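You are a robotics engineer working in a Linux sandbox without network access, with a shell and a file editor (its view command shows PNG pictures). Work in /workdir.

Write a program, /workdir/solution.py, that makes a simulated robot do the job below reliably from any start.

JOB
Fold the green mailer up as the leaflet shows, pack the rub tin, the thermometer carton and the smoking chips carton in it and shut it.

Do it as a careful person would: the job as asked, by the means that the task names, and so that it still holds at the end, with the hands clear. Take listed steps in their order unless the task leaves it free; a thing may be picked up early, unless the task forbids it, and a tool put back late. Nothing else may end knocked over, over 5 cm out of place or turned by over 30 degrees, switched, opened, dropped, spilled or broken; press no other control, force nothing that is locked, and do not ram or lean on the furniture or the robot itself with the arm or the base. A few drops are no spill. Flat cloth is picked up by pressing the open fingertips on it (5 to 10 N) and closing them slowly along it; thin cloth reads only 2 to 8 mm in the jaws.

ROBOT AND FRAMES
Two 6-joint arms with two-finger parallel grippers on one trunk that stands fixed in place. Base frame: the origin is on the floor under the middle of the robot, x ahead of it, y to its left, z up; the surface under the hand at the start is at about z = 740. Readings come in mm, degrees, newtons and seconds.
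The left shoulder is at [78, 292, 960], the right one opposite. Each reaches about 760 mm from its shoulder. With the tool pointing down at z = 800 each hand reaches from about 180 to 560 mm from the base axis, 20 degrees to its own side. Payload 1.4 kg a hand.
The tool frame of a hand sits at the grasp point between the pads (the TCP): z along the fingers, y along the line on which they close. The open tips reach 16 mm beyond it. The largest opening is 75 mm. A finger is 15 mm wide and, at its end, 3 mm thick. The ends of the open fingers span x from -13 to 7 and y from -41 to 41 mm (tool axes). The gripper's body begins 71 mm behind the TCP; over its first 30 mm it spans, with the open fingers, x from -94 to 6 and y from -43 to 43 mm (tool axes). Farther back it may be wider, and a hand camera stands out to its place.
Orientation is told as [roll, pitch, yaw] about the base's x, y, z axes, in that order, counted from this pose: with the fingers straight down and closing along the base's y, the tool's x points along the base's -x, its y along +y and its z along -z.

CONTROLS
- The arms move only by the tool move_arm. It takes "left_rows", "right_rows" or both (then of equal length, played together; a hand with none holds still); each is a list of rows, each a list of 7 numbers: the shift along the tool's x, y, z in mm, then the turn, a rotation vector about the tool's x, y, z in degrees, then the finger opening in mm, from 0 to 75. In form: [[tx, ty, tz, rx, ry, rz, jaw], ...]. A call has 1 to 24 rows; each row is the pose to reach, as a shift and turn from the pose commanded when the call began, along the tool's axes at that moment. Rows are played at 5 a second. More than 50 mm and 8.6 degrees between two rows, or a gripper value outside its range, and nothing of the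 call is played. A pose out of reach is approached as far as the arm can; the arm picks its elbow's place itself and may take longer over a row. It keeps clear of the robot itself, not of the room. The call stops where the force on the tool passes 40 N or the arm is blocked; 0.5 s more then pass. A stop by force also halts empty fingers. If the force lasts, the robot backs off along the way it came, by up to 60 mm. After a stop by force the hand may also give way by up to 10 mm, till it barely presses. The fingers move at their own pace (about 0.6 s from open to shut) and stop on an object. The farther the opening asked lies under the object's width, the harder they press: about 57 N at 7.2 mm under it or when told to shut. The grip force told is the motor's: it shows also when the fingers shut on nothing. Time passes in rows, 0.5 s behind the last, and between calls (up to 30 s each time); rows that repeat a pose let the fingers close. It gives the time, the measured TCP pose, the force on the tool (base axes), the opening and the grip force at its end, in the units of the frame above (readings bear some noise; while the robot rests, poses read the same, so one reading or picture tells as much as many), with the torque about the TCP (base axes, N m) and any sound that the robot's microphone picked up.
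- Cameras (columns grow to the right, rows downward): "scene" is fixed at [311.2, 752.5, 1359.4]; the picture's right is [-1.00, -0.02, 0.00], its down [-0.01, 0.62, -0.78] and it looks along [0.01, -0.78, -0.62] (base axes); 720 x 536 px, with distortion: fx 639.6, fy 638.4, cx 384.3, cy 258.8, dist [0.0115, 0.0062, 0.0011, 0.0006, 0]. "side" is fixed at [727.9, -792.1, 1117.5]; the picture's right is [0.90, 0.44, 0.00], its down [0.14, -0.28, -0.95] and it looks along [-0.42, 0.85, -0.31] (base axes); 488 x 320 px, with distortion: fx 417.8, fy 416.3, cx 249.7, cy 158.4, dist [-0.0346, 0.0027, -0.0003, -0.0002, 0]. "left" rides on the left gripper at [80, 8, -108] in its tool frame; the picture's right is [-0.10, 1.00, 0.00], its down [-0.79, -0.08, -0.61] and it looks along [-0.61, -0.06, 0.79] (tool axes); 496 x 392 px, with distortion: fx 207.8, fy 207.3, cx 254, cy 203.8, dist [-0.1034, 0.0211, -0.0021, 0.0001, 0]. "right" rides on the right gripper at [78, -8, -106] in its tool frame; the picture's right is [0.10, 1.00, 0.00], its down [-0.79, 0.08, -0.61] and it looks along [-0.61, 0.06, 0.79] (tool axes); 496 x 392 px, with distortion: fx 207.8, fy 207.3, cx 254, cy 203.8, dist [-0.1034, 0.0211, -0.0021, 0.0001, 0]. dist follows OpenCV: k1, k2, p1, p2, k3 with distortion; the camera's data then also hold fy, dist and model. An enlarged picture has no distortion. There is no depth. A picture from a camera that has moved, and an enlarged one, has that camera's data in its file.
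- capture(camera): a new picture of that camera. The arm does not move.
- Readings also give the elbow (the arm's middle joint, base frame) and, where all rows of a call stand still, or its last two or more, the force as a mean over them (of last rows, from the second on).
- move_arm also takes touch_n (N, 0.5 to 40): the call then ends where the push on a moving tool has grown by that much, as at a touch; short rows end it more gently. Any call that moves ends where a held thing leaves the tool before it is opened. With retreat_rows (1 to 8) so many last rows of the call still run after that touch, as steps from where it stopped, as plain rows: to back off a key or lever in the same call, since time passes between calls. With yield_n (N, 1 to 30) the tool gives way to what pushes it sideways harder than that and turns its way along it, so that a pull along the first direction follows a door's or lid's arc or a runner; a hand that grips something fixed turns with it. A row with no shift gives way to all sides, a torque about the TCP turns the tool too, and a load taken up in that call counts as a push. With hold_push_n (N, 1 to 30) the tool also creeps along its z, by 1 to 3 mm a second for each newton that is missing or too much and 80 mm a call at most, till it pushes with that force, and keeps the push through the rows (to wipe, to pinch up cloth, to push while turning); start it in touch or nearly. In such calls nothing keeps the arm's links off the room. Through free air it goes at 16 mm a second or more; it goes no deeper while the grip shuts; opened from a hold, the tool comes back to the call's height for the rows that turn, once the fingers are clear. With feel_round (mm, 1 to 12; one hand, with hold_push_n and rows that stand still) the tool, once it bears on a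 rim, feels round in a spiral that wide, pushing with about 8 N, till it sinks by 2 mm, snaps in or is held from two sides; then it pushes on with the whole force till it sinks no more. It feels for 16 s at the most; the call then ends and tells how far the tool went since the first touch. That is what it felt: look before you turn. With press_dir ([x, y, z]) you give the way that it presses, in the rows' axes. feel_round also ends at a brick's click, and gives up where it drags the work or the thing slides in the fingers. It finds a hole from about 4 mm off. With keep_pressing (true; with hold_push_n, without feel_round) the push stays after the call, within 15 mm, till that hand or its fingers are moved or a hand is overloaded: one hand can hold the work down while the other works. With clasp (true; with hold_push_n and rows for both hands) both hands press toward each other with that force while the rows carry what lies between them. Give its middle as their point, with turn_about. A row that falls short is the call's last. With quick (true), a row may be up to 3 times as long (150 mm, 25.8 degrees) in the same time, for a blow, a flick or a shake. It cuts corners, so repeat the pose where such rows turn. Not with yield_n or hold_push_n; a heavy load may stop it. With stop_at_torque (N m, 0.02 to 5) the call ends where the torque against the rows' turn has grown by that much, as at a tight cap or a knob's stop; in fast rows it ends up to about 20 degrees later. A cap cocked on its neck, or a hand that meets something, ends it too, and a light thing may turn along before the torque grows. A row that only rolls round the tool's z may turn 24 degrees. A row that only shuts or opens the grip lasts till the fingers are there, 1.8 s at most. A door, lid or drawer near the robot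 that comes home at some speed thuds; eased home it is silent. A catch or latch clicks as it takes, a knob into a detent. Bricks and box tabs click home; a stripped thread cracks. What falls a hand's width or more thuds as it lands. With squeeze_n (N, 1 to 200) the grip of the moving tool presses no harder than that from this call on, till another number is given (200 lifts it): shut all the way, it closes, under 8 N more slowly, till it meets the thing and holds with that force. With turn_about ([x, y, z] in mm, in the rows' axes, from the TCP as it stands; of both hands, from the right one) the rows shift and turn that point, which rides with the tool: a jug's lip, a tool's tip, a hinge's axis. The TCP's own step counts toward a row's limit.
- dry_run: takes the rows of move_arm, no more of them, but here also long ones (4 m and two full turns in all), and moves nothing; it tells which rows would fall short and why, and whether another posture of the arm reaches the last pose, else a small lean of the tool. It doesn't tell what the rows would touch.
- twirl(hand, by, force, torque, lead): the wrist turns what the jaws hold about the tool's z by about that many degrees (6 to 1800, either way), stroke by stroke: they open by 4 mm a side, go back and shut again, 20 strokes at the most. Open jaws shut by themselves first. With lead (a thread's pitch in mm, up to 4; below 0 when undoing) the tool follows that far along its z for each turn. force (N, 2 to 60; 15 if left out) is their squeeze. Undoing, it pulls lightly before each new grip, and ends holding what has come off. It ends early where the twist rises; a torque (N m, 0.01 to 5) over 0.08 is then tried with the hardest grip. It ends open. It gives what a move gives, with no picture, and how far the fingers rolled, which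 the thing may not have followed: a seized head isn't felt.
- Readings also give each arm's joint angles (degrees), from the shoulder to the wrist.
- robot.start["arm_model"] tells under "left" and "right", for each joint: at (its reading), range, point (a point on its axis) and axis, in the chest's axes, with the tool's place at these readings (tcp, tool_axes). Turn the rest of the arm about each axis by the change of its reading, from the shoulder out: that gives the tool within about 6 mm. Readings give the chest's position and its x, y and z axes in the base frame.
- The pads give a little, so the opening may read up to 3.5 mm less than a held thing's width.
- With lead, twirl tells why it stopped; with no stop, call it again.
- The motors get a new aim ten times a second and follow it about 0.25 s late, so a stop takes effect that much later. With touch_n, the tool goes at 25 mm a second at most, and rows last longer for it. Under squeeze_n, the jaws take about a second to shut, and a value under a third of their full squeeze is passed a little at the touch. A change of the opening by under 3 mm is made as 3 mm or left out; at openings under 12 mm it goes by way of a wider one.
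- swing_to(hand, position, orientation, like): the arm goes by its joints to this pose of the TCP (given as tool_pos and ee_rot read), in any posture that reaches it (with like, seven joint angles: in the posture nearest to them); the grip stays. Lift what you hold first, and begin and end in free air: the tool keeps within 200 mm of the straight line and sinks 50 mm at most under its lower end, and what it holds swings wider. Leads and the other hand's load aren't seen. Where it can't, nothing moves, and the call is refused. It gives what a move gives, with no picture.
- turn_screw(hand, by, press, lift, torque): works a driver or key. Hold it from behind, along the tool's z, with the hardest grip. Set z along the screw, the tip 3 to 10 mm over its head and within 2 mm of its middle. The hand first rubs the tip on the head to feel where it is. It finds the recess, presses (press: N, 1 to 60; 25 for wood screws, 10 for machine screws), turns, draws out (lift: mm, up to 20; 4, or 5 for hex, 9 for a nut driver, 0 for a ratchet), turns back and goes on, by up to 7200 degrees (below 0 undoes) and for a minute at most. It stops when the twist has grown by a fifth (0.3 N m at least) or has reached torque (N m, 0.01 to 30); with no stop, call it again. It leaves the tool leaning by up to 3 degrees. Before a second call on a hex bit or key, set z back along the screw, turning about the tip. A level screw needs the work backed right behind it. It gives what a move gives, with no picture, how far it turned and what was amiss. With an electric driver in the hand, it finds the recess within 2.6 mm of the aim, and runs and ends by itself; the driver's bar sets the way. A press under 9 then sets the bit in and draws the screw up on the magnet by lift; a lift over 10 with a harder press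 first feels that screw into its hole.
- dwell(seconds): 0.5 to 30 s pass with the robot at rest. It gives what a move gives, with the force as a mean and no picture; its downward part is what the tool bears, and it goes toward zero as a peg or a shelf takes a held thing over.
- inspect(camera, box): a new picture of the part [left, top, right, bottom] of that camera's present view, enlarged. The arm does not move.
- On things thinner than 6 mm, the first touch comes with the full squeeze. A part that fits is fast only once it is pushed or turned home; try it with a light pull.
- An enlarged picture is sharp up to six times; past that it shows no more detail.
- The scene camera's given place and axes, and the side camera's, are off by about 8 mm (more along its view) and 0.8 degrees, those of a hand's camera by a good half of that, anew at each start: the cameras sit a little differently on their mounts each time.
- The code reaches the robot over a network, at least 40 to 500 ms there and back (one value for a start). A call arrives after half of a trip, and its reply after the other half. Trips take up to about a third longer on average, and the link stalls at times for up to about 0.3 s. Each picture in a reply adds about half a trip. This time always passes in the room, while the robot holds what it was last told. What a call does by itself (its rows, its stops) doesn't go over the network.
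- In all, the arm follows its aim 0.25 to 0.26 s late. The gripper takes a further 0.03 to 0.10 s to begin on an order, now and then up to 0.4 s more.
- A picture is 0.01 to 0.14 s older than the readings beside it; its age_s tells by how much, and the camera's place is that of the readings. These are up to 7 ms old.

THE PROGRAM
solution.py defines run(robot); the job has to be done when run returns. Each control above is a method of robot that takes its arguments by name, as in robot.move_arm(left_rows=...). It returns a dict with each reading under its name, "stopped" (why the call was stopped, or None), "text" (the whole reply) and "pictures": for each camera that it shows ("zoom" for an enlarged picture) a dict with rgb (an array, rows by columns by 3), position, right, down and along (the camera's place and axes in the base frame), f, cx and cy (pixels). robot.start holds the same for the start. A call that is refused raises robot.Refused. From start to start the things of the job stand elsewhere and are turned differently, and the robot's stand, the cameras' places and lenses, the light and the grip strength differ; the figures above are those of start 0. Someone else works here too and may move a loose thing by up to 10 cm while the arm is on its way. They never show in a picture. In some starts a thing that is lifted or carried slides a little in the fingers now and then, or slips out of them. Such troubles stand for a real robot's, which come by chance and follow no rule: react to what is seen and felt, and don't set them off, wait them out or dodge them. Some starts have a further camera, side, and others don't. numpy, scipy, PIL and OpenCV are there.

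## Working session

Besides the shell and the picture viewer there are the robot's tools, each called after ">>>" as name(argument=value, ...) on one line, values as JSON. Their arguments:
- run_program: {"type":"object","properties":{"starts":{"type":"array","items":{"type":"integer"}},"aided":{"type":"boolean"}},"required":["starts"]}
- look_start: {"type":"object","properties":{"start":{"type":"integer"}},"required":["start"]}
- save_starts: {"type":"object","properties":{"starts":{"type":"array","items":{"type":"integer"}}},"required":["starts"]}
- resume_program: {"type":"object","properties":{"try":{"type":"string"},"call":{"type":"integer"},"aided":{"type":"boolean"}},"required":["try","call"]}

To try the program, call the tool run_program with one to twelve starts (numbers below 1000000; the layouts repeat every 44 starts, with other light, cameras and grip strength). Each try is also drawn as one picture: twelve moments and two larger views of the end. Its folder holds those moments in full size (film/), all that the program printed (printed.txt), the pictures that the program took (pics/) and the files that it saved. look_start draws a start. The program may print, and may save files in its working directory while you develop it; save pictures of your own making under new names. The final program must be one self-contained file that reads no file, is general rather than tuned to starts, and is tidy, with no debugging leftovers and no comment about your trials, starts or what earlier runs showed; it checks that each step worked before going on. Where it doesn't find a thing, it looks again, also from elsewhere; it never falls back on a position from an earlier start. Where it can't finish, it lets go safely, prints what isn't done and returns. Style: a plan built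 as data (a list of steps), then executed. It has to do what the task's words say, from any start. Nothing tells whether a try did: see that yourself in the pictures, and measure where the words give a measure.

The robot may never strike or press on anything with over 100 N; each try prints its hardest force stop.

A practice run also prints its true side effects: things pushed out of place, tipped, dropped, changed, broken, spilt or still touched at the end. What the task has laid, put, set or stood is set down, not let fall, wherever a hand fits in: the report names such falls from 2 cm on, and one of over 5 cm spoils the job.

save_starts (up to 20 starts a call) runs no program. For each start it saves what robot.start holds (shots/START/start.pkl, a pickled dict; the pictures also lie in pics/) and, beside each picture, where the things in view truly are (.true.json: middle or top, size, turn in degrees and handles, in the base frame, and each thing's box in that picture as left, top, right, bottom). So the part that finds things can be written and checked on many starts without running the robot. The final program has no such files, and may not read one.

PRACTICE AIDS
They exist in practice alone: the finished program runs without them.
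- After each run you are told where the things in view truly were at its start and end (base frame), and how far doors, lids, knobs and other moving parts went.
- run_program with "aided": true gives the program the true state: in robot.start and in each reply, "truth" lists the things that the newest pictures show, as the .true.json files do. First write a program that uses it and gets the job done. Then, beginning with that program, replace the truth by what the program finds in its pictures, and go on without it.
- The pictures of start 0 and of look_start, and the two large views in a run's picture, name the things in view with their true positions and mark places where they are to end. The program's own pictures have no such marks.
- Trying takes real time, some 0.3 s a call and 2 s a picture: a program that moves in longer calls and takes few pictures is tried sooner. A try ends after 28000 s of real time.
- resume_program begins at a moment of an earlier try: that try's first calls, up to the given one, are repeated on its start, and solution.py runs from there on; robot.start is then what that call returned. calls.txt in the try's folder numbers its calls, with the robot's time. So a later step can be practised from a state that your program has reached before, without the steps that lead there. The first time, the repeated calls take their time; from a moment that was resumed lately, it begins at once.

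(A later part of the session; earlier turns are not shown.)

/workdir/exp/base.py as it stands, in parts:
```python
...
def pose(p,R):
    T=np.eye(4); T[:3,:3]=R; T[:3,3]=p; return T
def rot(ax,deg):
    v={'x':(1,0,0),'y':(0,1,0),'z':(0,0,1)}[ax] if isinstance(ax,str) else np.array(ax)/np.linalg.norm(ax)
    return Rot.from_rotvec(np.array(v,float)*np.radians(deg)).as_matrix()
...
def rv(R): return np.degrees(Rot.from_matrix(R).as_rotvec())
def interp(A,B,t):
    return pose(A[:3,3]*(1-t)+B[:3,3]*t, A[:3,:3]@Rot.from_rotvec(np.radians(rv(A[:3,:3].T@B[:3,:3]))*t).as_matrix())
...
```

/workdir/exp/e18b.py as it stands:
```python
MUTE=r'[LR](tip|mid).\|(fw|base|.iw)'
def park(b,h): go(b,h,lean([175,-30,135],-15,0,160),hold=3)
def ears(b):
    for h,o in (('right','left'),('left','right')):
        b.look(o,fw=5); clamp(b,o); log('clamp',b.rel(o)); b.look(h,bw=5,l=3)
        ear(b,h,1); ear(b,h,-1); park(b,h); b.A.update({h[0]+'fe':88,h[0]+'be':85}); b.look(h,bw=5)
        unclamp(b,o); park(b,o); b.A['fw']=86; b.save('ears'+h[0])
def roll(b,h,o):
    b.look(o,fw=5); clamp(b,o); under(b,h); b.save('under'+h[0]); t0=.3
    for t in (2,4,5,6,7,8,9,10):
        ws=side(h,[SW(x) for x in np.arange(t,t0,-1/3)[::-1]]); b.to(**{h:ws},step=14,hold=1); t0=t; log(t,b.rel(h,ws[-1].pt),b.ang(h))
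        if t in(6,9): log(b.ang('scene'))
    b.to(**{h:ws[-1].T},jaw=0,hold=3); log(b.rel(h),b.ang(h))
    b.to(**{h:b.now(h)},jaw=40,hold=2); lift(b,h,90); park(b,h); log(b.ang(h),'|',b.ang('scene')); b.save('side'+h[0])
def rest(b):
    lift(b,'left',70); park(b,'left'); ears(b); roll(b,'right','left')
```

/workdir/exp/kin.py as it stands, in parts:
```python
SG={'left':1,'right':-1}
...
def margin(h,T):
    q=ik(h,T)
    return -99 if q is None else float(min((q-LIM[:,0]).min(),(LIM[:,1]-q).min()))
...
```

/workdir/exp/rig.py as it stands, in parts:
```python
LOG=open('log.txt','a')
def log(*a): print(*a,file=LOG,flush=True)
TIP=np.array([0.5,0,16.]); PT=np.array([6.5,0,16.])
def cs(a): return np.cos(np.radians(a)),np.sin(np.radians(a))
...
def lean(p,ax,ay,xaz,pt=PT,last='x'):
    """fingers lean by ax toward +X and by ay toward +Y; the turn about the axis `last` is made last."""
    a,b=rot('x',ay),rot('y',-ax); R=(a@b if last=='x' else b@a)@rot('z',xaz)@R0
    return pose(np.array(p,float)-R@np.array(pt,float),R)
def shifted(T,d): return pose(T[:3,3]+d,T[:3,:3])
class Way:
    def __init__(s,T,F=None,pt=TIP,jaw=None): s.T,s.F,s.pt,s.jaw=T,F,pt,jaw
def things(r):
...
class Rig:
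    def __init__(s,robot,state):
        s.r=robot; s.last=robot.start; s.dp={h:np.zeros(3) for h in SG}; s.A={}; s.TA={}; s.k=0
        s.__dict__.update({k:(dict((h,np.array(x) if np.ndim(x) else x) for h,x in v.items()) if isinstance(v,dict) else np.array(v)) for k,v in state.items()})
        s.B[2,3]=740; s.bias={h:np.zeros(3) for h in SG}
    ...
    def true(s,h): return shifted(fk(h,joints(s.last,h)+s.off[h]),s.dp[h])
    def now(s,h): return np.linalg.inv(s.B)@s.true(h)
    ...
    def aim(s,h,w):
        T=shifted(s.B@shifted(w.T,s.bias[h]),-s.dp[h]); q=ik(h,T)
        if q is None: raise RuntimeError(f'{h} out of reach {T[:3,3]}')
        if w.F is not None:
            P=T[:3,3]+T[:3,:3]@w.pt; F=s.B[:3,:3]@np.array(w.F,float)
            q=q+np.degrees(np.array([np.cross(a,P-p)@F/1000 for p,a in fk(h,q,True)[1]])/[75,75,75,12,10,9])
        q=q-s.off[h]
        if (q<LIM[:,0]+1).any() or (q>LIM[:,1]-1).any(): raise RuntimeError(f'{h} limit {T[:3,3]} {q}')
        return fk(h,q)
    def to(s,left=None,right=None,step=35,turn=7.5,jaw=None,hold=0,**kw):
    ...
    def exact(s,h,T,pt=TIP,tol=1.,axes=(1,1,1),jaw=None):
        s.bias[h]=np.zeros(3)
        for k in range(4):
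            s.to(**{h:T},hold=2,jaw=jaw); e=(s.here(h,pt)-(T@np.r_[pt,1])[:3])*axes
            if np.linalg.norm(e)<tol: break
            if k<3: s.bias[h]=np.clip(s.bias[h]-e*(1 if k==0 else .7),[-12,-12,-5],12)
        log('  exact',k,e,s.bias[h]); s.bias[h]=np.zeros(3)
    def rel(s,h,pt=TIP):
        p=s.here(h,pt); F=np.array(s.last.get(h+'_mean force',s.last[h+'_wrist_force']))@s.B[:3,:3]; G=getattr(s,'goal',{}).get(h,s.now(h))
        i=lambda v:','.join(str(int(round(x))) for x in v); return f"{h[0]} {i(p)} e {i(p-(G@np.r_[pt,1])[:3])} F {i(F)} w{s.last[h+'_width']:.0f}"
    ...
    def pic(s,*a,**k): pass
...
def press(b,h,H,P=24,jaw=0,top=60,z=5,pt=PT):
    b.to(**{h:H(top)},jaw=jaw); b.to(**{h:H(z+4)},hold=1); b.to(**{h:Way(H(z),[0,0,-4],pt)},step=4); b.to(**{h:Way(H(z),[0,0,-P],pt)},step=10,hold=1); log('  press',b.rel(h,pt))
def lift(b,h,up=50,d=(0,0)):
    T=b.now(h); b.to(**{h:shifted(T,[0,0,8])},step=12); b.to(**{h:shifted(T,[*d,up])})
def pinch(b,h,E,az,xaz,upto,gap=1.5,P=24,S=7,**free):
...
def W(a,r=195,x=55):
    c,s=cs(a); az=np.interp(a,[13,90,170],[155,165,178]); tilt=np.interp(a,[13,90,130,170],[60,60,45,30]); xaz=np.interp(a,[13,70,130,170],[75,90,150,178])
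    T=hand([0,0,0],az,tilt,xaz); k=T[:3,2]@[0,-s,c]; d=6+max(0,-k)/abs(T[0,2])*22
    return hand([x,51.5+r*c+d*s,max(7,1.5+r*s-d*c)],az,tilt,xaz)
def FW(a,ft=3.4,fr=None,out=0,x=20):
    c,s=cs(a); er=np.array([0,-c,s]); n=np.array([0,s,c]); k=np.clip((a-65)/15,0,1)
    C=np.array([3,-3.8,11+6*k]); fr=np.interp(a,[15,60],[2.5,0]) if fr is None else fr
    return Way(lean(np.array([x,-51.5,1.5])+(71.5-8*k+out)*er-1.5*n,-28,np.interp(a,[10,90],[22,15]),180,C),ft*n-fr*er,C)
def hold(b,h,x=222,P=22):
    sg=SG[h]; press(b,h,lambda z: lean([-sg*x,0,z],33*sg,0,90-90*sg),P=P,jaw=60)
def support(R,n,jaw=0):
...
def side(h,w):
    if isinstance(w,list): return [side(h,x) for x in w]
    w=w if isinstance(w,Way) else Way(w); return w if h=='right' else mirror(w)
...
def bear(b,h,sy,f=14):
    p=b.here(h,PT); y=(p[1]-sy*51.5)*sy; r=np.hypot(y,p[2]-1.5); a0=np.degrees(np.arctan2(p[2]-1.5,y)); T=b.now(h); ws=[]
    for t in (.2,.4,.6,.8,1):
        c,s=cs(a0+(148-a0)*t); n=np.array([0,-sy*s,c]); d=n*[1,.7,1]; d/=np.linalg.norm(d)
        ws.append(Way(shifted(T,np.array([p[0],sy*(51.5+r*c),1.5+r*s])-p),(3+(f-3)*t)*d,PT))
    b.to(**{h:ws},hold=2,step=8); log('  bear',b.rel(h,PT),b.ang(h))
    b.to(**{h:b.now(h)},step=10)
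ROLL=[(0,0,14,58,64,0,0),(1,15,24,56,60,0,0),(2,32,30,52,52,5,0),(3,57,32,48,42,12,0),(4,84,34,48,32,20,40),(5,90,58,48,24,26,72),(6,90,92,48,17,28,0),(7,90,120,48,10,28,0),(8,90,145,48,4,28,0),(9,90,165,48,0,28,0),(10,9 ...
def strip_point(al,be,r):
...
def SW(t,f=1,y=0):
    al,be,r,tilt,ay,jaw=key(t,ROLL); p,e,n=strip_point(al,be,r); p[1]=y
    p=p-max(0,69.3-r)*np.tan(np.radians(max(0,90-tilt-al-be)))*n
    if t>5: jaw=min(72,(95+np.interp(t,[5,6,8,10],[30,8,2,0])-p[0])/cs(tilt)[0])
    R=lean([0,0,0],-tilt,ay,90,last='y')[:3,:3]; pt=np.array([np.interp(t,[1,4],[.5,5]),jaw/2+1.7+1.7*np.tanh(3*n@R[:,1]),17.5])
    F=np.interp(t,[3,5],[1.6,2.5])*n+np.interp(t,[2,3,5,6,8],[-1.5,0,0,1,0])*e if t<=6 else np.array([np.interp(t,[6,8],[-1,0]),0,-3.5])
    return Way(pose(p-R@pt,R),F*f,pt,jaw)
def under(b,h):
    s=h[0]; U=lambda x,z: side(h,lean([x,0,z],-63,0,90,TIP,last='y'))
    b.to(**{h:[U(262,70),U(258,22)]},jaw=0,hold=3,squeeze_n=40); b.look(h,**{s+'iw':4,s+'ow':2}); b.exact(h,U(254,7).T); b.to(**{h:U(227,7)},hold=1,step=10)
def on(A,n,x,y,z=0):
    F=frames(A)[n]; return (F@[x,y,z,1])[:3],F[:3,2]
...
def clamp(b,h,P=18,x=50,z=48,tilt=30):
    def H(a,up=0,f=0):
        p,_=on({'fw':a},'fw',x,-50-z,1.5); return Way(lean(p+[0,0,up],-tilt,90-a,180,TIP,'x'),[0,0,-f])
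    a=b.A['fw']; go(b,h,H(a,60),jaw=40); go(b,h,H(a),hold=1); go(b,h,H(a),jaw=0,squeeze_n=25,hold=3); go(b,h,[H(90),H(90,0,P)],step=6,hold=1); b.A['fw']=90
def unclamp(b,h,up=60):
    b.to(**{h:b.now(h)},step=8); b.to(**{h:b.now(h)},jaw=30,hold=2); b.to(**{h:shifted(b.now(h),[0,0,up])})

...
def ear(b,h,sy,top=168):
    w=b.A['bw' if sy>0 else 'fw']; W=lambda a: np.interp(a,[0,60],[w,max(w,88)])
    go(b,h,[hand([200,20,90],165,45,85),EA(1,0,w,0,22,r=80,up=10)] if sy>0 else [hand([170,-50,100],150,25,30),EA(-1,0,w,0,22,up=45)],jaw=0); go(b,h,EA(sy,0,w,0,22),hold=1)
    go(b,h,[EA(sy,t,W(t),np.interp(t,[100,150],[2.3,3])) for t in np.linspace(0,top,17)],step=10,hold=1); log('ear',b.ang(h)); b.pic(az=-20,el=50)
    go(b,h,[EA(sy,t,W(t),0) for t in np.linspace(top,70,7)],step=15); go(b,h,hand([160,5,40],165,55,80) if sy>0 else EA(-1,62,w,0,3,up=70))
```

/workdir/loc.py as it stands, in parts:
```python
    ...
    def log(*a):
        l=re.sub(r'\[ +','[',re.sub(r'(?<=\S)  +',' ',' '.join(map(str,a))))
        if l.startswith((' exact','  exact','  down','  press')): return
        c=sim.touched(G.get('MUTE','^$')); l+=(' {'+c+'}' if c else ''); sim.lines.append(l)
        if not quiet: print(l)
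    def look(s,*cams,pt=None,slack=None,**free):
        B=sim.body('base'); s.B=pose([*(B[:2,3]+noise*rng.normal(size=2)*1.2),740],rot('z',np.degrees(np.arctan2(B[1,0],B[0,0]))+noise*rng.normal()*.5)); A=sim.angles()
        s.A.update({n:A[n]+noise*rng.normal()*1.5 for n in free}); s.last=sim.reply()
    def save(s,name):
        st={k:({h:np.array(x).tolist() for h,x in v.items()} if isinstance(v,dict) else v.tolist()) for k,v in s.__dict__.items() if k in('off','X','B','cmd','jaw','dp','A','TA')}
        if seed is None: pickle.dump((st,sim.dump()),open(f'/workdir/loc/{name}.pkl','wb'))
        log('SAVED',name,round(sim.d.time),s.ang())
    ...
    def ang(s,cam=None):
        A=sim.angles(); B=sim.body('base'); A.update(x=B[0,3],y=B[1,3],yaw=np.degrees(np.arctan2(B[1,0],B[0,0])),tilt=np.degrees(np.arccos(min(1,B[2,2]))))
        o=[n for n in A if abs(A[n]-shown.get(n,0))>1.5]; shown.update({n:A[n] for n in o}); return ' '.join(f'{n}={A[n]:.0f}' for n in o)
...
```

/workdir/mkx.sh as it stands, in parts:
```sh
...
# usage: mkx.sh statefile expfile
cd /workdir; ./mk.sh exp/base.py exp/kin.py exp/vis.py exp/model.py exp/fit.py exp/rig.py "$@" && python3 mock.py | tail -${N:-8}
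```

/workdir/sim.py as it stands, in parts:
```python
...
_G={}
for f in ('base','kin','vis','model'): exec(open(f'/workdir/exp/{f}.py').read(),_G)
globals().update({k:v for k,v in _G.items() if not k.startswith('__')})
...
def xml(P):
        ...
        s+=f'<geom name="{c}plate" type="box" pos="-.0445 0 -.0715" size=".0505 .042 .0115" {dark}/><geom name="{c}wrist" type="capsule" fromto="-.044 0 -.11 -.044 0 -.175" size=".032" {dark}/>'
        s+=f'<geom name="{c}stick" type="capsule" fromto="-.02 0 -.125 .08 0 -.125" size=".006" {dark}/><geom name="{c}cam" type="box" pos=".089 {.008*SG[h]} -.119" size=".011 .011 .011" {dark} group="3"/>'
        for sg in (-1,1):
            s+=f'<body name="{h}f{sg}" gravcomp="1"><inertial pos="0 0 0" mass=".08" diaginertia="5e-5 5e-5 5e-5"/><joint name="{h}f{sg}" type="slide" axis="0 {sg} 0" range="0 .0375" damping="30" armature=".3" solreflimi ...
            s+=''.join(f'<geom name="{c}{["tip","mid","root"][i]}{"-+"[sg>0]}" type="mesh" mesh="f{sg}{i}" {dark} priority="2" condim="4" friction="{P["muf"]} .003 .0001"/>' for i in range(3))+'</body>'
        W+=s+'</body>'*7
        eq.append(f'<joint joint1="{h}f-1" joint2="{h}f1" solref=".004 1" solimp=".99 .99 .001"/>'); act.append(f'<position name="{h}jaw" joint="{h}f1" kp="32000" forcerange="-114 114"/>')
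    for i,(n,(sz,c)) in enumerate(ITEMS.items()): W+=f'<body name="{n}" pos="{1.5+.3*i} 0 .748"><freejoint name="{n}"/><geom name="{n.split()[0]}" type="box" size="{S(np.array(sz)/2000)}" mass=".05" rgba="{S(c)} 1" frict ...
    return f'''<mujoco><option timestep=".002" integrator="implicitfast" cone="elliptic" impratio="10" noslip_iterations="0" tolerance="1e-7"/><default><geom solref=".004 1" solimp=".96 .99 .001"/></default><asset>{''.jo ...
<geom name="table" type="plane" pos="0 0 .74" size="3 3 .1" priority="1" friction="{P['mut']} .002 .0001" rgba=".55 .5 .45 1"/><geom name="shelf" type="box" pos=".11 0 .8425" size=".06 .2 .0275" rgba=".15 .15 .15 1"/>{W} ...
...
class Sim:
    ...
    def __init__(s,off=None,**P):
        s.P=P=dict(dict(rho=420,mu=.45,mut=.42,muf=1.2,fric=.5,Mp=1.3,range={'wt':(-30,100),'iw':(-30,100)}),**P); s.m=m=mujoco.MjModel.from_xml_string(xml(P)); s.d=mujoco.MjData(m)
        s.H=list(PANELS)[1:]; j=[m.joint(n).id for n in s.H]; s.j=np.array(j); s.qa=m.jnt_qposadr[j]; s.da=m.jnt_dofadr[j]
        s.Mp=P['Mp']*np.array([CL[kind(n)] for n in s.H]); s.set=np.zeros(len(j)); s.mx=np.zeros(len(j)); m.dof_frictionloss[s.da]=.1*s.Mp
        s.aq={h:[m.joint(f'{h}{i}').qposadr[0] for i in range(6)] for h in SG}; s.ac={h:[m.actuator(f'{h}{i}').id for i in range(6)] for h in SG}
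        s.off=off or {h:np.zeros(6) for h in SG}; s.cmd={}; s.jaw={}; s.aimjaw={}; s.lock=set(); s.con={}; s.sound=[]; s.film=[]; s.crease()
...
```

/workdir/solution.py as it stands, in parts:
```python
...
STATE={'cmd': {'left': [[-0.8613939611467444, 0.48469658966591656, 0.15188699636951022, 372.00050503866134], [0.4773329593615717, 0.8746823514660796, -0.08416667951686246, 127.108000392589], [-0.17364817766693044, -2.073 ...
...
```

View /workdir/v/a.png

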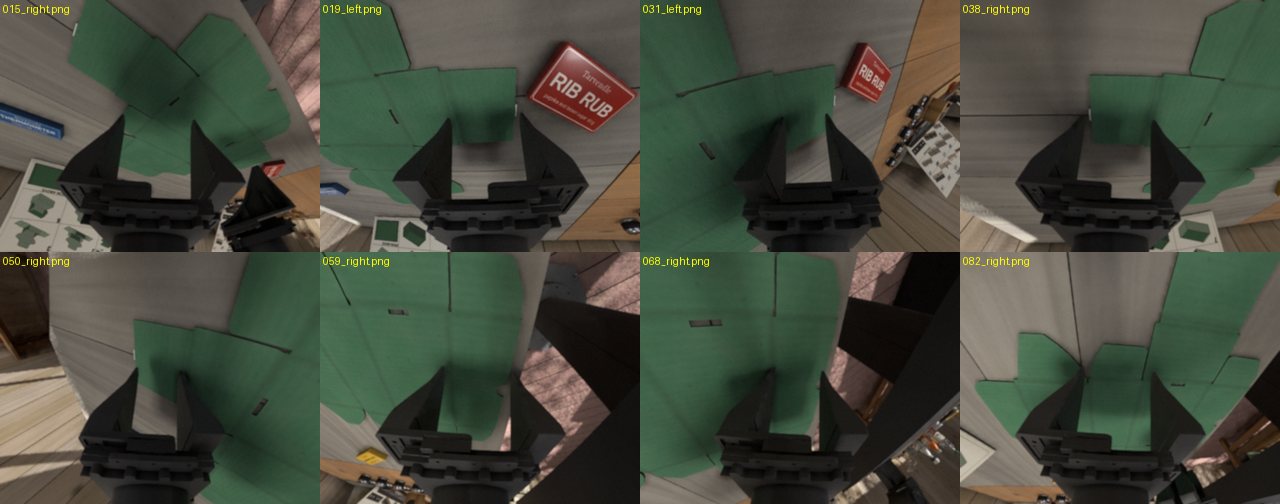

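```bash
cd /workdir
cat > tmp1.py <<'E'
from sim import *
G={}
for f in ('base','kin','vis','model','fit','rig'): exec(open(f'/workdir/exp/{f}.py').read().replace("open('log.txt','a')","None"),G)
hand=G['hand']
for bx in (350,385,420):
  B=pose([bx,0,740],rot('z',-90))
  for xaz in (180,0):
    o=[]
    for X in (-110,-60,0,35,70,110):
        u=np.array([0,-1,0]); sg=np.sign(np.r_[G['cs'](xaz+90),0]@u); IN=np.array([.5,-39*sg,16]) if abs(np.r_[G['cs'](xaz+90),0]@u)>.5 else None
        m=-9
        for t in range(-4,70):
            if margin('right',B@hand([X,-45,3],-90,t,xaz,IN))<4: break
            m=t
        o.append(m)
    print(bx,xaz,o)
E
python3 tmp1.py
```

```text
350 180 [15, 27, 35, 39, 42, 44]
350 0 [-9, -9, -9, -9, -9, -9]
385 180 [8, 21, 30, 34, 37, 39]
385 0 [-9, -9, -9, -9, -9, -9]
420 180 [1, 15, 24, 28, 31, 34]
420 0 [-9, -9, -9, -9, -9, -9]
```

```bash
cd /workdir && cat > exp/e19a.py <<'E'
def pin(b,h,x=45,y=5,ay=8,P=24): press(b,h,lambda z: side(h,lean([x,y,z],-35,ay,180)).T,P=P,jaw=28,top=85)
def walls(b):
    b.to(left=lean([-230,-25,90],0,0,90),right=lean([230,-25,90],0,0,90))
    for h,az in (('left',180),('right',0)): pinch(b,h,[-240.5*SG[h],-25],az,90,38); lift(b,h,70); b.A[h[0]+'iw']=14
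    b.to(left=lean([-190,-20,110],20,0,30),right=lean([130,-60,90],0,0,150))
    pinch(b,'right',[108,-120],-90,180,36); b.to(right=[shifted(b.now('right'),[5,15,25]),hand([150,0,70],0,0,180)],step=15); b.A['fw']=14
    press(b,'left',lambda z: hand([-50,0,z],40,35,30,PT))
    pinch(b,'right',[108,120],90,180,48,fw=3)
    b.to(right=[shifted(b.now('right'),[5,-20,25]),hand([170,40,70],120,48,130)],step=15); b.A['bw']=13
    b.to(right=[hand([185,150,70],160,60,75),hand([125,245,50],155,60,75),shifted(W(7,x=100),[0,0,8])],jaw=0,hold=2); b.look('right',bw=5); b.pic(az=20,at=(0,150,40))
    b.to(right=shifted(W(7),[0,0,2]),step=12); log(b.ang('right')); b.pic(az=20,at=(0,150,40))
    b.to(right=[W(t) for t in np.linspace(7,86,14)],step=20,hold=1); log(b.rel('right'),b.ang('right'))
    b.to(right=[W(t) for t in np.linspace(86,40,7)],step=25)
    lift(b,'left',60,(-130,0)); hold(b,'left'); b.A['bw']=36; b.look('left',bw=5)
    b.save('h')
    b.to(right=[W(t) for t in np.linspace(40,130,12)],step=25,hold=1); log(b.rel('right'),b.ang('right'))
    b.to(right=[W(a,r,x) for a,r,x in ((128,160,50),(130,125,45),(135,80,40))],step=15,hold=1); log(b.rel('right'),b.ang('right'))
    bear(b,'right',1,12)
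    b.to(right=[W(t,90,45) for t in (140,125,110)]+[W(100,150),W(90),W(75)],step=25); b.to(right=W(75,x=175)); b.to(right=lean([170,-10,150],-15,0,170),hold=3); b.A['bw']=85
    b.look('right','scene',fw=3,bw=8,l=8,rbe=8,lbe=8)
    b.save('i')
    lift(b,'left',80,(30,-10)); pin(b,'left')
    a0=b.A['fw']; w=FW(a0,out=8,x=55); b.to(right=[shifted(w.T,[40,0,90]),shifted(w.T,[0,0,20])],hold=2); b.look('right',fw=2,bw=3); a0=max(7,b.A['fw']); w=FW(a0,out=8,x=55)
    b.exact('right',w.T,w.pt); b.to(right=FW(a0,0,x=55),step=5,hold=1)
    b.to(right=[FW(t,np.interp(t,[a0,a0+20,50,85],[2,5,5,3]),x=55) for t in np.linspace(a0,85,14)[1:]],step=10,hold=1); log(b.rel('right',PT),b.ang('right')); b.pic()
    b.to(right=[FW(t,0,0,x=55) for t in np.linspace(85,38,6)]+[FW(30,0,0,10,x=55)],step=15); log(b.rel('right',PT),b.ang('right'))
    lift(b,'left',80,(-130,0)); log(b.ang('right')); hold(b,'left'); b.A['fw']=42; b.look('left','right',fw=8,bw=3); a0=b.A['fw']
    b.save('j')
    b.to(right=[FW(a0-10,0,0,x=20),FW(a0,0,0)],step=12)
    b.to(right=[FW(t,np.interp(t,[a0,90],[0,3]),0,x=np.interp(t,[60,80],[20,0])) for t in np.linspace(a0,130,12)],step=12,hold=1)
    bear(b,'right',-1,14)
    b.to(right=[FW(t,0) for t in np.linspace(135,70,6)],step=15); b.to(right=lean([80,-85,120],-28,15,180)); b.to(right=lean([150,-10,130],-15,0,170),hold=3); b.A['fw']=85
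    b.look('right','scene',fw=8,bw=8,l=8,rfe=8,lfe=8,rbe=8,lbe=8)
    b.save('k')
def run(robot):
    b=Rig(robot,STATE); walls(b); rest(b)
E
cat exp/e18b.py exp/e19a.py > exp/e19.py; python3 loc.py runs/008_start16/a.state exp/e19.py 2>&1 | cut -c1-170 | head -24
```

```text
  pinch l -165,-24,-4 e 1,1,-9 F -2,-1,23 w66 liw=37 x=392 y=4 yaw=-93 {Ltip+|table:11 Ltip-|lwt:32}
  pinch r 164,-23,-3 e -1,2,-9 F 2,-1,23 w66 riw=37 liw=13 {Ltip-|lwt:6 Rtip-|table:12 Rtip+|rwt:33}
  pinch r 105,-43,-4 e -3,2,-9 F 1,-3,23 w68 fw=37 rfe=4 riw=12 {Rtip+|rwt:21 Rtip+|table:17 Rtip-|row:29 Rtip+|rfe:14}
STOP force {Rtip+|rfe:14 Rtip-|row:17}
  pinch r 111,38,-8 e 3,-7,-13 F -1,5,20 w65 fw=12 bw=47 rfe=-0 rbe=5 {Rtip-|table:18 Rtip+|row:27 Rtip-|rbe:17}
bw=8 l=-2 rbe=-0 {Rtip-|rbe:17 Rtip+|row:13 Rtip+|rbe:.10 Rtip+|tf:3}
r 55,78,195 e 0,0,0 F 0,2,0 w0 bw=18 x=398 y=9 yaw=-89 {Rtip+|tf:5}
SAVED h 100 bw=22 lwt=-4 liw=4 x=393 y=13
r 55,-70,155 e 0,-1,0 F 0,2,0 w0 bw=20
r 40,-4,63 e 0,-3,0 F 0,-1,0 w0 
  bear r 72,-76,8 e 29,-59,-37 F 0,2,3 w-0 fw=8
SAVED i 121 fw=12
r 57,-61,67 e -2,1,4 F 1,-5,1 w-0 fw=81 lwt=-0 liw=12 x=395
r 56,-125,34 e 0,-1,0 F -1,1,-1 w0 fw=36 yaw=-87
bw=23 y=17 tilt=23
SAVED j 153 lwt=-4 liw=4 x=391 tilt=0
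  bear r 17,4,25 e 4,3,-9 F -2,-3,7 w-0 fw=155 bw=22 rfe=-12 lfe=-12 x=397 {lfe|low:25 rfe|row:25}
SAVED k 169 fw=83 rfe=-0 lfe=-0 {rfe|row:25 lfe|low:25}
clamp l -64,-48,30 e -14,4,-18 F 2,4,9 w0 {Ltip-|lfe:2 Ltip+|lfe:12 lfe|low:31 rfe|row:26}
STOP force {rfe|row:28 lfe|low:33 Ltip+|lfe:9 base|rfe:.9 base|lfe:.9}
ear fw=176 bw=23 rfe=-26 rbe=9 row=-4 lfe=-28 low=3 lwt=-0 liw=12 x=330 y=39 yaw=-69 tilt=3 {base|rfe:19 base|lfe:21 rfe|row:22 lfe|low:28 Ltip+|lfe:7 Rtip-|table:18 Rtip
ear bw=20 rfe=-27 rbe=-0 row=0 low=0 x=303 y=34 yaw=-82 tilt=0 {base|rfe:22 base|lfe:22 rfe|row:24 lfe|low:21 Rtip+|rbe:5 Rtip-|rfe:3}
SAVED earsr 216 fw=97 bw=25 rfe=-8 lfe=-9 x=337 y=36 yaw=-91 tilt=25 {base|rfe:21 base|lfe:21 rfe|row:23 Rtip-|rfe:2 lfe|low:20}
clamp r 106,-88,7 e 56,-37,-41 F 0,1,1 w-0
```

```bash
cd /workdir && python3 - <<'E'
import cv2
im=cv2.imread('v/sim.png'); cv2.imwrite('v/a.png',im[:240,:900])
E
```

```text
(no output)
```

View /workdir/v/a.png

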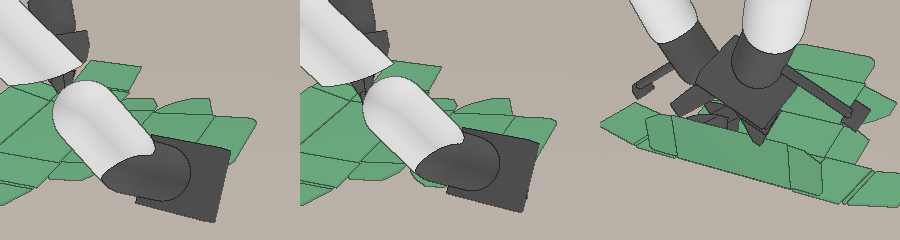

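```bash
cd /workdir && python3 - <<'E'
s=open('exp/e19a.py').read()
s=s.replace("shifted(W(7,x=100),[0,0,8])],jaw=0,hold=2); b.look('right',bw=5); b.pic(az=20,at=(0,150,40))","W(6,x=105)],jaw=0,hold=2); b.look('right',bw=5)")
s=s.replace("b.to(right=shifted(W(7),[0,0,2]),step=12); log(b.ang('right')); b.pic(az=20,at=(0,150,40))","b.to(right=[W(2.5,x=100),W(2.5,x=60)],step=12); log(b.ang('right'))")
s=s.replace("b.to(right=[W(t) for t in np.linspace(7,86,14)]","b.to(right=[W(t,x=np.interp(t,[10,40],[60,52])) for t in np.linspace(7,86,14)]")
open('exp/e19a.py','w').write(s)
E
cat exp/e18b.py exp/e19a.py > exp/e19.py; python3 loc.py runs/008_start16/a.state exp/e19.py 2>&1 | cut -c1-150 | tail -n +6 | head -20
```

```text
bw=9 l=-2 rbe=-0 {Rtip-|rbe:17 Rtip+|row:13 Rtip+|rbe:.10}
r 65,89,186 e 13,11,-9 F 3,3,-1 w-0 bw=80 l=7 x=400 y=10 yaw=-88 {Rtip+|tf:6}
SAVED h 100 bw=25 l=-1 lwt=-4 liw=4 x=394 y=14 {Rtip+|tf:4}
r 55,-70,155 e 0,-1,0 F 0,2,0 w0 
r 40,-4,63 e 0,-3,0 F 0,-1,0 w0 
  bear r 71,-76,8 e 27,-59,-37 F 0,2,3 w-0 fw=8
SAVED i 122 fw=12
r 57,-61,67 e -2,1,4 F 1,-5,1 w-0 fw=81 bw=22 lwt=-0 liw=12 x=397 yaw=-86
r 56,-125,34 e 0,-1,0 F -1,1,-1 w0 fw=36
bw=27 x=398 y=19 tilt=27
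SAVED j 154 bw=26 lwt=-4 liw=4 x=393 tilt=0
  bear r 17,4,25 e 4,3,-9 F -2,-3,7 w-0 fw=156 rfe=-12 lfe=-12 x=398 {lfe|low:25 rfe|row:25}
SAVED k 170 fw=83 rfe=-0 lfe=-0 {rfe|row:25 lfe|low:25}
clamp l -97,-93,5 e -47,-42,-43 F 0,0,1 w0
ear rfe=2 riw=11 lwt=-0 liw=12 x=412 y=46 yaw=-96 tilt=27 {Rtip-|table:6 Rtip+|rbe:2 Rtip-|rbe:.6 Rplate|riw:1 Rstick|rfe:.9}
ear bw=23 rfe=0 riw=12 x=404 y=54 yaw=-100 tilt=10 {Rstick|rfe:.7 Rplate|row:4 Rtip-|row:2 Lplate|fw:.7}
SAVED earsr 218 fw=81 bw=26 x=408 y=49 tilt=26 {Lplate|fw:.3 Rtip-|row:2 Ltip+|table:4}
clamp r 71,-66,22 e 21,-15,-26 F 1,1,9 w3 {Rroot+|fw:7 Rroot-|fw:6 lfe|low:1}
STOP force {Rroot-|fw:4 Rroot+|fw:6}
STOP force {Rroot-|fw:4 Rroot+|fw:6}
```

```bash
cd /workdir && sed -i 's/rho=420/rho=340/' sim.py && python3 - <<'E'
s=open('exp/rig.py').read()
s=s.replace("def lift(b,h,up=50,d=(0,0)):\n    T=b.now(h);","def lift(b,h,up=50,d=(0,0)):\n    T=b.goal.get(h,b.now(h));")
s=s.replace("s.A={}; s.TA={};","s.A={}; s.TA={}; s.goal={};")
s=s.replace("b.to(**{h:b.now(h)},step=8); b.to(**{h:b.now(h)},jaw=30,hold=2); b.to(**{h:shifted(b.now(h),[0,0,up])})","T=b.goal.get(h,b.now(h)); b.to(**{h:T},step=8); b.to(**{h:T},jaw=30,hold=2); b.to(**{h:shifted(T,[0,0,up])})")
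s=s.replace("x=55):\n    c,s=cs(a); az=","x=52):\n    c,s=cs(a); az=")
open('exp/rig.py','w').write(s)
E
cat > exp/e20a.py <<'E'
def pinches(b):
    b.to(left=lean([-230,-25,90],0,0,90),right=lean([230,-25,90],0,0,90))
    for h,az in (('left',180),('right',0)): pinch(b,h,[-240.5*SG[h],-25],az,90,38); lift(b,h,70); b.A[h[0]+'iw']=13
    b.to(left=lean([-210,0,110],30,0,0),right=lean([130,-60,90],0,0,150))
    pinch(b,'right',[108,-120],-90,180,36); b.to(right=[shifted(b.goal['right'],[5,10,25]),hand([150,0,70],0,0,180)],step=15); b.A['fw']=13
    b.look('left',fw=4,liw=4); hold(b,'left'); b.save('g')
    pinch(b,'right',[108,120],90,180,48,fw=3)
    b.to(right=[shifted(b.goal['right'],[5,-15,25]),hand([170,40,70],120,48,130)],step=15); b.A['bw']=13; b.save('h')
def walls(b):
    b.to(right=[hand([185,150,70],160,60,75),hand([125,245,50],155,60,75),W(6,x=105)],jaw=0,hold=2); b.look('right',bw=5)
    b.to(right=[W(2.5,x=100),W(2.5,x=60)],step=12); log(b.ang('right'))
    for a0,a1 in ((7,50),(50,130)): b.to(right=[W(t,x=np.interp(t,[10,40],[60,48])) for t in np.linspace(a0,a1,10)],step=20,hold=1); log(b.rel('right'),b.ang('right'))
    b.to(right=[W(a,r,x) for a,r,x in ((128,160,48),(130,125,45),(135,80,40))],step=15,hold=1); log(b.rel('right'),b.ang('right'))
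    bear(b,'right',1,12)
    b.to(right=[W(t,90,45) for t in (140,125,110)]+[W(100,150),W(90),W(75)],step=25); b.to(right=W(75,x=175)); b.to(right=lean([170,-10,150],-15,0,170),hold=3); b.A['bw']=85
    b.look('right','scene',fw=3,bw=8,l=8,rbe=8,lbe=8)
    b.save('i'); x=-30
    a0=b.A['fw']; w=FW(a0,out=8,x=x); b.to(right=[shifted(w.T,[40,0,90]),shifted(w.T,[0,0,20])],hold=2); b.look('right',fw=2,bw=3); a0=max(7,b.A['fw']); w=FW(a0,out=8,x=x)
    b.exact('right',w.T,w.pt); b.to(right=FW(a0,0,x=x),step=5,hold=1)
    for t0,t1 in ((a0,50),(50,130)): b.to(right=[FW(t,np.interp(t,[a0,a0+25,50,90],[1,4.5,4.5,3]),x=np.interp(t,[80,130],[x,-10])) for t in np.linspace(t0,t1,11)[1:]],step=10,hold=1); log(b.rel('right',PT),b.ang('right')); b.pic()
    bear(b,'right',-1,14)
    b.to(right=[FW(t,0,x=-10) for t in np.linspace(135,70,6)],step=15); b.to(right=lean([60,-85,120],-28,15,180)); b.to(right=lean([150,-10,130],-15,0,170),hold=3); b.A['fw']=85
    b.look('right','scene',fw=8,bw=8,l=8,rfe=8,lfe=8,rbe=8,lbe=8)
    b.save('k')
def run(robot):
    b=Rig(robot,STATE); pinches(b); walls(b); rest(b)
E
cat exp/e18b.py exp/e20a.py > exp/e20.py; python3 loc.py runs/008_start16/a.state exp/e20.py 2>&1 | cut -c1-150 | tail -n +4 | head -24
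```

```text
SAVED g 56 fw=12 rfe=-0 lwt=-4 liw=4 {Rtip+|rfe:14 Rtip-|row:26}
STOP force
  pinch r 111,38,-8 e 3,-7,-14 F 0,5,20 w65 bw=46 rbe=5 low=-2 {Rtip-|table:18 Rtip+|row:25 Rtip-|rbe:15 Rtip+|rbe:5}
SAVED h 74 bw=13 rbe=0 x=390 {Rtip-|rbe:11 Rtip+|rbe:8 Rtip+|row:21}

r 51,196,135 e 3,3,-3 F 0,3,-1 w-0 bw=40 l=6 low=0 lwt=-2 liw=8 tilt=6 {Rmid+|tf:1 Rtip+|tf:1}
r 50,-61,156 e 2,9,1 F 0,3,0 w-0 bw=123 liw=6 x=378 yaw=-96 tilt=3 {Rtip+|tf:2 Rtip+|l:3}
r 36,-3,89 e -4,-3,27 F 8,-6,15 w-0 bw=119 l=-0 lwt=-4 liw=4 tilt=0 {Rtip+|tf:2 lbe|low:.10 Rtip+|l:6 Rplate|l:11}
  bear r 55,-72,30 e 15,-37,-26 F -3,3,3 w0 bw=163 l=6 rbe=-19 lbe=-18 low=-2 x=373 {Rplate|l:12 Rtip+|l:7 rbe|row:28 base|lbe:3 lbe|low:26 Rtip-|l:4 
SAVED i 104 bw=87 l=0 rbe=-3 lbe=-2 {base|rbe:3 base|lbe:3 Rtip-|l:3 rbe|row:21 lbe|low:21 Rtip+|l:8 Rplate|rlw:2 Rmid+|tf:1}
r -37,-77,66 e -8,24,18 F 0,-1,-1 w0 bw=84 low=-0 x=375 {Rplate|shelf:33 Rwrist|shelf:9}
r 0,-8,48 e 7,7,-2 F 1,-1,0 w-0 
  bear r 38,-2,5 e 38,-5,-30 F 0,-1,2 w-0 
SAVED k 128 bw=82
ERR left limit [268.6  76.1 813.6] [  71.7   72.5  165.5 -133.1  124.1  -77. ]
real 9 sim 133
```

```bash
cd /workdir && python3 - <<'E'
s=open('exp/rig.py').read()
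s=s.replace("P=P,jaw=60)","P=P,jaw=66)").replace("def hold(b,h,x=222,P=22)","def hold(b,h,x=215,P=26)")
i=s.index("def under(b,h)"); j=s.index("def on(A,n")
s=s[:i]+'''def under(b,h,o):
    U=lambda x,z: side(h,lean([x,0,z],-60,0,90,TIP,last='y')); T=b.goal[o]; c=np.array([-93.*SG[o]*1.,0,0])
    def tipped(a): R=rot('y',-a*SG[o]); return pose(c-R@c,R)@T
    b.to(**{o:[T,tipped(4.5),tipped(9)]},step=8); b.to(**{h:[U(275,90),U(265,12)]},jaw=0,hold=1,squeeze_n=40); log('tipped',b.ang(h)); b.pic(az=-90,el=8,at=(90,0,80),fov=450)
    b.to(**{h:U(220,9)},hold=1,step=15); b.to(**{o:[tipped(4.5),T,Way(T,[0,0,-18])]},step=8,hold=1)
def follow(b,h):
    T=b.true(h); T0,B0=b.ref; p,p0=[(X@np.r_[PT,1])[:3] for X in (T,T0)]; R=rot('z',1.15*rv(T[:3,:3]@T0[:3,:3].T)[2])
    b.B=pose(np.r_[(p+R@(B0[:3,3]-p0))[:2],740],R@B0[:3,:3])
'''+s[j:]
s=s.replace("ROLL=[(0,0,14,58,64,0,0),(1,15,24,56,60,0,0),(2,32,30,52,52,5,0),(3,57,32,48,42,12,0),(4,84,34,48,32,20,40)","ROLL=[(0,5,4,49,60,0,0),(1,16,12,49,58,0,0),(2,35,15,49,52,5,0),(3,60,15,48,42,12,0),(4,86,17,48,32,20,40)").replace("(5,90,58,48","(5,90,52,48")
open('exp/rig.py','w').write(s)
s=open('exp/e20a.py').read()
i=s.index("    b.to(left=lean([-230"); j=s.index("    b.to(left=lean([-210")
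s=s[:i]+s[j:]
s=s.replace("b.look('left',fw=4,liw=4); hold(b,'left')","b.look('left',fw=4); hold(b,'left')")
s=s.replace("jaw=0,hold=2); b.look('right',bw=5)\n","jaw=0,hold=2); b.look('right',bw=5); b.ref=b.true('left'),b.B\n")
s=s.replace("for a0,a1 in ((7,50),(50,130)): b.to(right=[W(t,x=np.interp(t,[10,40],[60,48])) for t in np.linspace(a0,a1,10)],step=20,hold=1); log(b.rel('right'),b.ang('right'))",
"for a0,a1 in ((7,50),(50,95),(95,130)): b.to(right=[W(t,x=np.interp(t,[10,40],[60,48])) for t in np.linspace(a0,a1,7)],step=20,hold=1); follow(b,'left'); log(b.rel('right'),b.B[:2,3],b.ang('right'))")
s=s.replace("x=-30\n","x=-10\n")
open('exp/e20a.py','w').write(s)
s=open('exp/e18b.py').read().replace("under(b,h)","under(b,h,o)"); open('exp/e18b.py','w').write(s)
E
cat exp/e18b.py exp/e20a.py > exp/e20.py; python3 loc.py runs/008_start16/a.state exp/e20.py 2>&1 | cut -c1-150 | tail -n +4 | head -34
```

```text
  pinch r 110,38,-8 e 2,-7,-14 F 0,5,20 w65 bw=47 rbe=5 {Rtip-|table:18 Rtip+|row:26 Rtip-|rbe:15 Rtip+|rbe:4}
SAVED h 40 bw=13 rbe=-0 x=390 {Rtip-|rbe:12 Rtip+|rbe:5 Rtip+|row:14}

r 51,196,134 e 3,3,-4 F 0,3,-1 w-0 [390. 4.3] bw=41 l=6 low=2 liw=2 tilt=6 {Rmid+|tf:.7 Rtip+|tf:1}
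r 50,50,195 e 2,6,-2 F 0,3,-1 w-0 [389.8 4.2] bw=88 l=8 x=385 yaw=-95 {Rtip+|tf:2}
r 50,-62,156 e 2,7,1 F 0,3,0 w-0 [389.7 4.2] bw=122 low=0 x=382 tilt=0 {Rtip+|tf:1 lbe|low:1}
r 34,6,75 e -6,7,12 F 1,-1,4 w0 l=4 liw=1 {Rtip+|tf:4 Rtip+|l:6 Rplate|l:3}
  bear r 48,-51,24 e 11,-31,-22 F -4,4,4 w0 bw=164 rbe=-19 lbe=-19 x=375 yaw=-97 {Rplate|l:.5 Rtip+|l:6 rbe|row:28 lbe|low:28 base|rbe:3 base|lbe:3 Rt
SAVED i 72 bw=89 l=0 rbe=-3 lbe=-3 {base|rbe:4 base|lbe:4 Rtip-|l:4 rbe|row:21 lbe|low:21 Rtip+|l:3 Rplate|rlw:.7 Rroot+|rlw:2 Rroot+|l:2}
r -18,-77,66 e -8,23,18 F 0,-1,-1 w0 bw=85 {Rplate|shelf:14 Rwrist|shelf:7}
r 0,-8,48 e 7,7,-2 F 1,-1,0 w0 
  bear r 38,-2,5 e 38,-5,-30 F 0,-1,2 w-0 
SAVED k 96 bw=83
ERR left limit [270.8  75.9 814. ] [  70.7   71.9  165.7 -132.6  122.8  -77. ]
real 7 sim 101
```

```bash
cd /workdir && sed -i 's/impratio="10" noslip_iterations="0"/impratio="50" noslip_iterations="2"/' sim.py && python3 - <<'E'
s=open('exp/rig.py').read()
s=s.replace("def __init__(s,T,F=None,pt=TIP,jaw=None): s.T,s.F,s.pt,s.jaw=T,F,pt,jaw","def __init__(s,T,F=None,pt=TIP,jaw=None,M=0): s.T,s.F,s.pt,s.jaw,s.M=T,F,pt,jaw,M")
s=s.replace("np.cross(a,P-p)@F/1000 for","np.cross(a,P-p)@F/1000+a[2]*w.M for")
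s+='''
def drag(b,h,goal,P=9,end=26):
    T=b.goal[h]; B0=b.B; D=np.linalg.inv(B0)@goal; p=(T@np.r_[PT,1])[:3]; v=(D@np.r_[p,1])[:3]-p; a=rv(D[:3,:3])[2]
    n=np.hypot(np.linalg.norm(v),np.radians(a)*60)+1e-6; F=.4*(P+1.5)*v/n+[0,0,-P]; M=.4*(P+3)*.06*np.radians(a)*60/n; k=int(max(2,np.linalg.norm(v)/12,abs(a)/3))
    at=lambda t: shifted(pose(p-rot('z',a*t)@p,rot('z',a*t))@T,v*t)
    b.to(**{h:[Way(T,[0,0,-P],PT)]+[Way(at(t),F,PT,M=M) for t in np.linspace(0,1,k+1)]+[Way(at(1),F,PT,M=M)]*2+[Way(at(1),[0,0,-P],PT),Way(at(1),[0,0,-end],PT)]},hold=1,step=15)
    b.B=goal; b.goal[h]=T
def place(x,y=0,yaw=-90): return pose([x,y,740],rot('z',yaw))
'''
open('exp/rig.py','w').write(s)
s=open('exp/e20a.py').read()
s=s.replace("hold(b,'left'); b.save('g')","hold(b,'left'); drag(b,'left',place(400)); log(b.ang('right')); b.save('g')")
s=s.replace("    b.save('i'); x=-10\n","    drag(b,'left',place(405)); log(b.ang('right')); b.look('right','scene',fw=3,bw=3); b.save('i'); x=-10\n")
open('exp/e20a.py','w').write(s)
E
cat exp/e18b.py exp/e20a.py > exp/e20.py; python3 loc.py runs/008_start16/a.state exp/e20.py 2>&1 | cut -c1-150 | head -44
```

```text
  pinch r 106,-41,-3 e -2,4,-8 F 1,-3,24 w71 fw=41 rfe=2 x=391 y=4 yaw=-93 {Rtip+|table:17 Rtip-|row:33 Rtip+|rfe:14}
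fw=15 rfe=-0 {Rtip+|rfe:14 Rtip-|row:17}
SAVED g 27 
STOP force
  pinch r 112,35,-6 e 4,-10,-12 F -1,2,23 w69 bw=53 l=-2 rbe=2 {Rtip-|table:17 Rtip+|row:26 Rtip-|rbe:15}
SAVED h 45 bw=15 rbe=-0 {Rtip-|rbe:15 Rtip+|row:13}

r 50,195,134 e 2,2,-4 F 0,3,-1 w-0 [391.4 4.1] bw=43 l=5 low=2 liw=2 tilt=5 {Rmid+|tf:1 Rtip+|tf:2}
r 50,51,195 e 2,6,-2 F 0,3,-1 w-0 [390.8 4.1] bw=89 l=7 {Rtip+|tf:1}
r 50,-61,156 e 2,8,1 F 0,3,0 w-0 [390.5 4.1] bw=124 low=0 tilt=0 {Rtip+|tf:2 lbe|low:1}
r 34,5,75 e -6,6,13 F 1,-1,4 w0 bw=126 l=3 {Rtip+|tf:4 Rtip+|l:6}
  bear r 54,-56,20 e 16,-35,-26 F -2,4,4 w0 bw=168 l=6 rbe=-22 lbe=-22 x=387 {Rtip+|l:7 rbe|row:27 lbe|low:26 Rtip-|l:4 base|rbe:7 base|lbe:7}
fw=13 bw=91 l=1 rbe=-6 lbe=-6 x=389 y=2 yaw=-95 {base|rbe:7 base|lbe:7 Rtip-|l:3 rbe|row:20 lbe|low:21 Rtip+|l:5 Rplate|rlw:.9}
SAVED i 81 
r -7,-99,50 e 2,1,2 F 1,-5,-2 w-0 fw=44 bw=89 x=394
r -6,-10,55 e 1,5,6 F 2,-3,4 w-0 fw=128
  bear r -2,9,27 e 4,3,-11 F -3,-3,6 w0 fw=156 rfe=-12 lfe=-12 {lfe|low:31 rfe|row:31}
SAVED k 103 fw=85 bw=87 rfe=-1 lfe=-1 {rfe|row:31 lfe|low:31}
clamp l -54,-56,43 e -4,-4,-5 F -1,-2,18 w3
ear fw=90 bw=71 rbe=165 liw=-0 x=385 y=6 {Rtip+|rbe:4}
ear bw=82 rfe=160 rbe=91 {Rtip+|rbe:4 Rtip+|rfe:3 Rtip-|rfe:4 Rroot-|fw:4 Rroot-|rfe:3}
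SAVED earsr 150 fw=86 rfe=88 y=9 yaw=-96 {Rtip-|rfe:3 Rroot-|rfe:3 Rtip+|rfe:.4}
clamp r 56,-56,43 e 6,-5,-5 F 1,-1,18 w3
STOP force
ear fw=90 bw=68 l=-1 lbe=159 y=6 {Ltip-|lbe:4}
ear bw=85 lfe=160 lbe=88 y=5 {Ltip-|lbe:3 Ltip-|lfe:3 Ltip+|lfe:4 Lmid+|lfe:2}
SAVED earsl 193 fw=85 lfe=88 y=1 {Ltip+|lfe:3 Lmid+|lfe:2 Ltip-|lfe:.4}
tipped fw=90 low=8 tilt=8
SAVED underr 212 row=6 rwt=3 riw=3 low=0 tilt=0
2 r 188,-1,83 e -2,-1,0 F 2,2,-1 w-0 row=36 rwt=7 riw=6
4 r 84,-3,130 e -5,-3,4 F 1,0,1 w40 row=90 {rfe|row:.4}
5 r 51,-2,114 e -3,-2,3 F 1,0,3 w72 rfe=90 rwt=37 riw=10 {rfe|row:2 rbe|row:.8}
6 r 38,-3,81 e -4,-3,2 F 1,-1,3 w64 bw=83 rwt=74 y=2 {rfe|row:1 rbe|rwt:1}

7 r 46,-3,55 e -1,-3,0 F 1,-1,3 w54 row=88 rwt=86 riw=30 {rbe|rwt:12 rfe|row:.4 rbe|row:1}
8 r 58,-3,41 e -2,-3,2 F 1,-1,5 w38 riw=53 {rbe|rwt:9 rfe|row:.5 rbe|riw:3 rfe|riw:2}
9 r 71,-2,34 e -3,-2,3 F 1,-2,6 w23 riw=74 {rfe|row:.5 rfe|riw:2 rbe|rwt:8 rbe|riw:4 Rtip-|row:2 Rmid-|row:2}

   >> sound: click r {rfe|row:.3 rbe|rwt:9 Rtip-|row:2 Rmid-|row:5 rfe|riw:1 rbe|riw:2 rfe|rwt:2}
10 r 83,-2,32 e -2,-2,4 F -1,-1,6 w10 bw=85 row=89 rwt=89 riw=91
r 87,3,36 e -3,-1,5 F 0,-1,3 w10  {rfe|row:.3 rfe|rwt:2 rbe|rwt:7 Rtip-|row:20 Rmid-|row:22 rfe|riw:1 rbe|row:1 rbe|riw:.7}
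riw=89 x=387 y=7 |  {rfe|row:.3 rfe|rwt:2 rfe|riw:2 rbe|row:1 rbe|rwt:5 rbe|riw:.9 Rtip-|row:18 Rmid-|row:22}
SAVED sider 233 
real 35 sim 233
```

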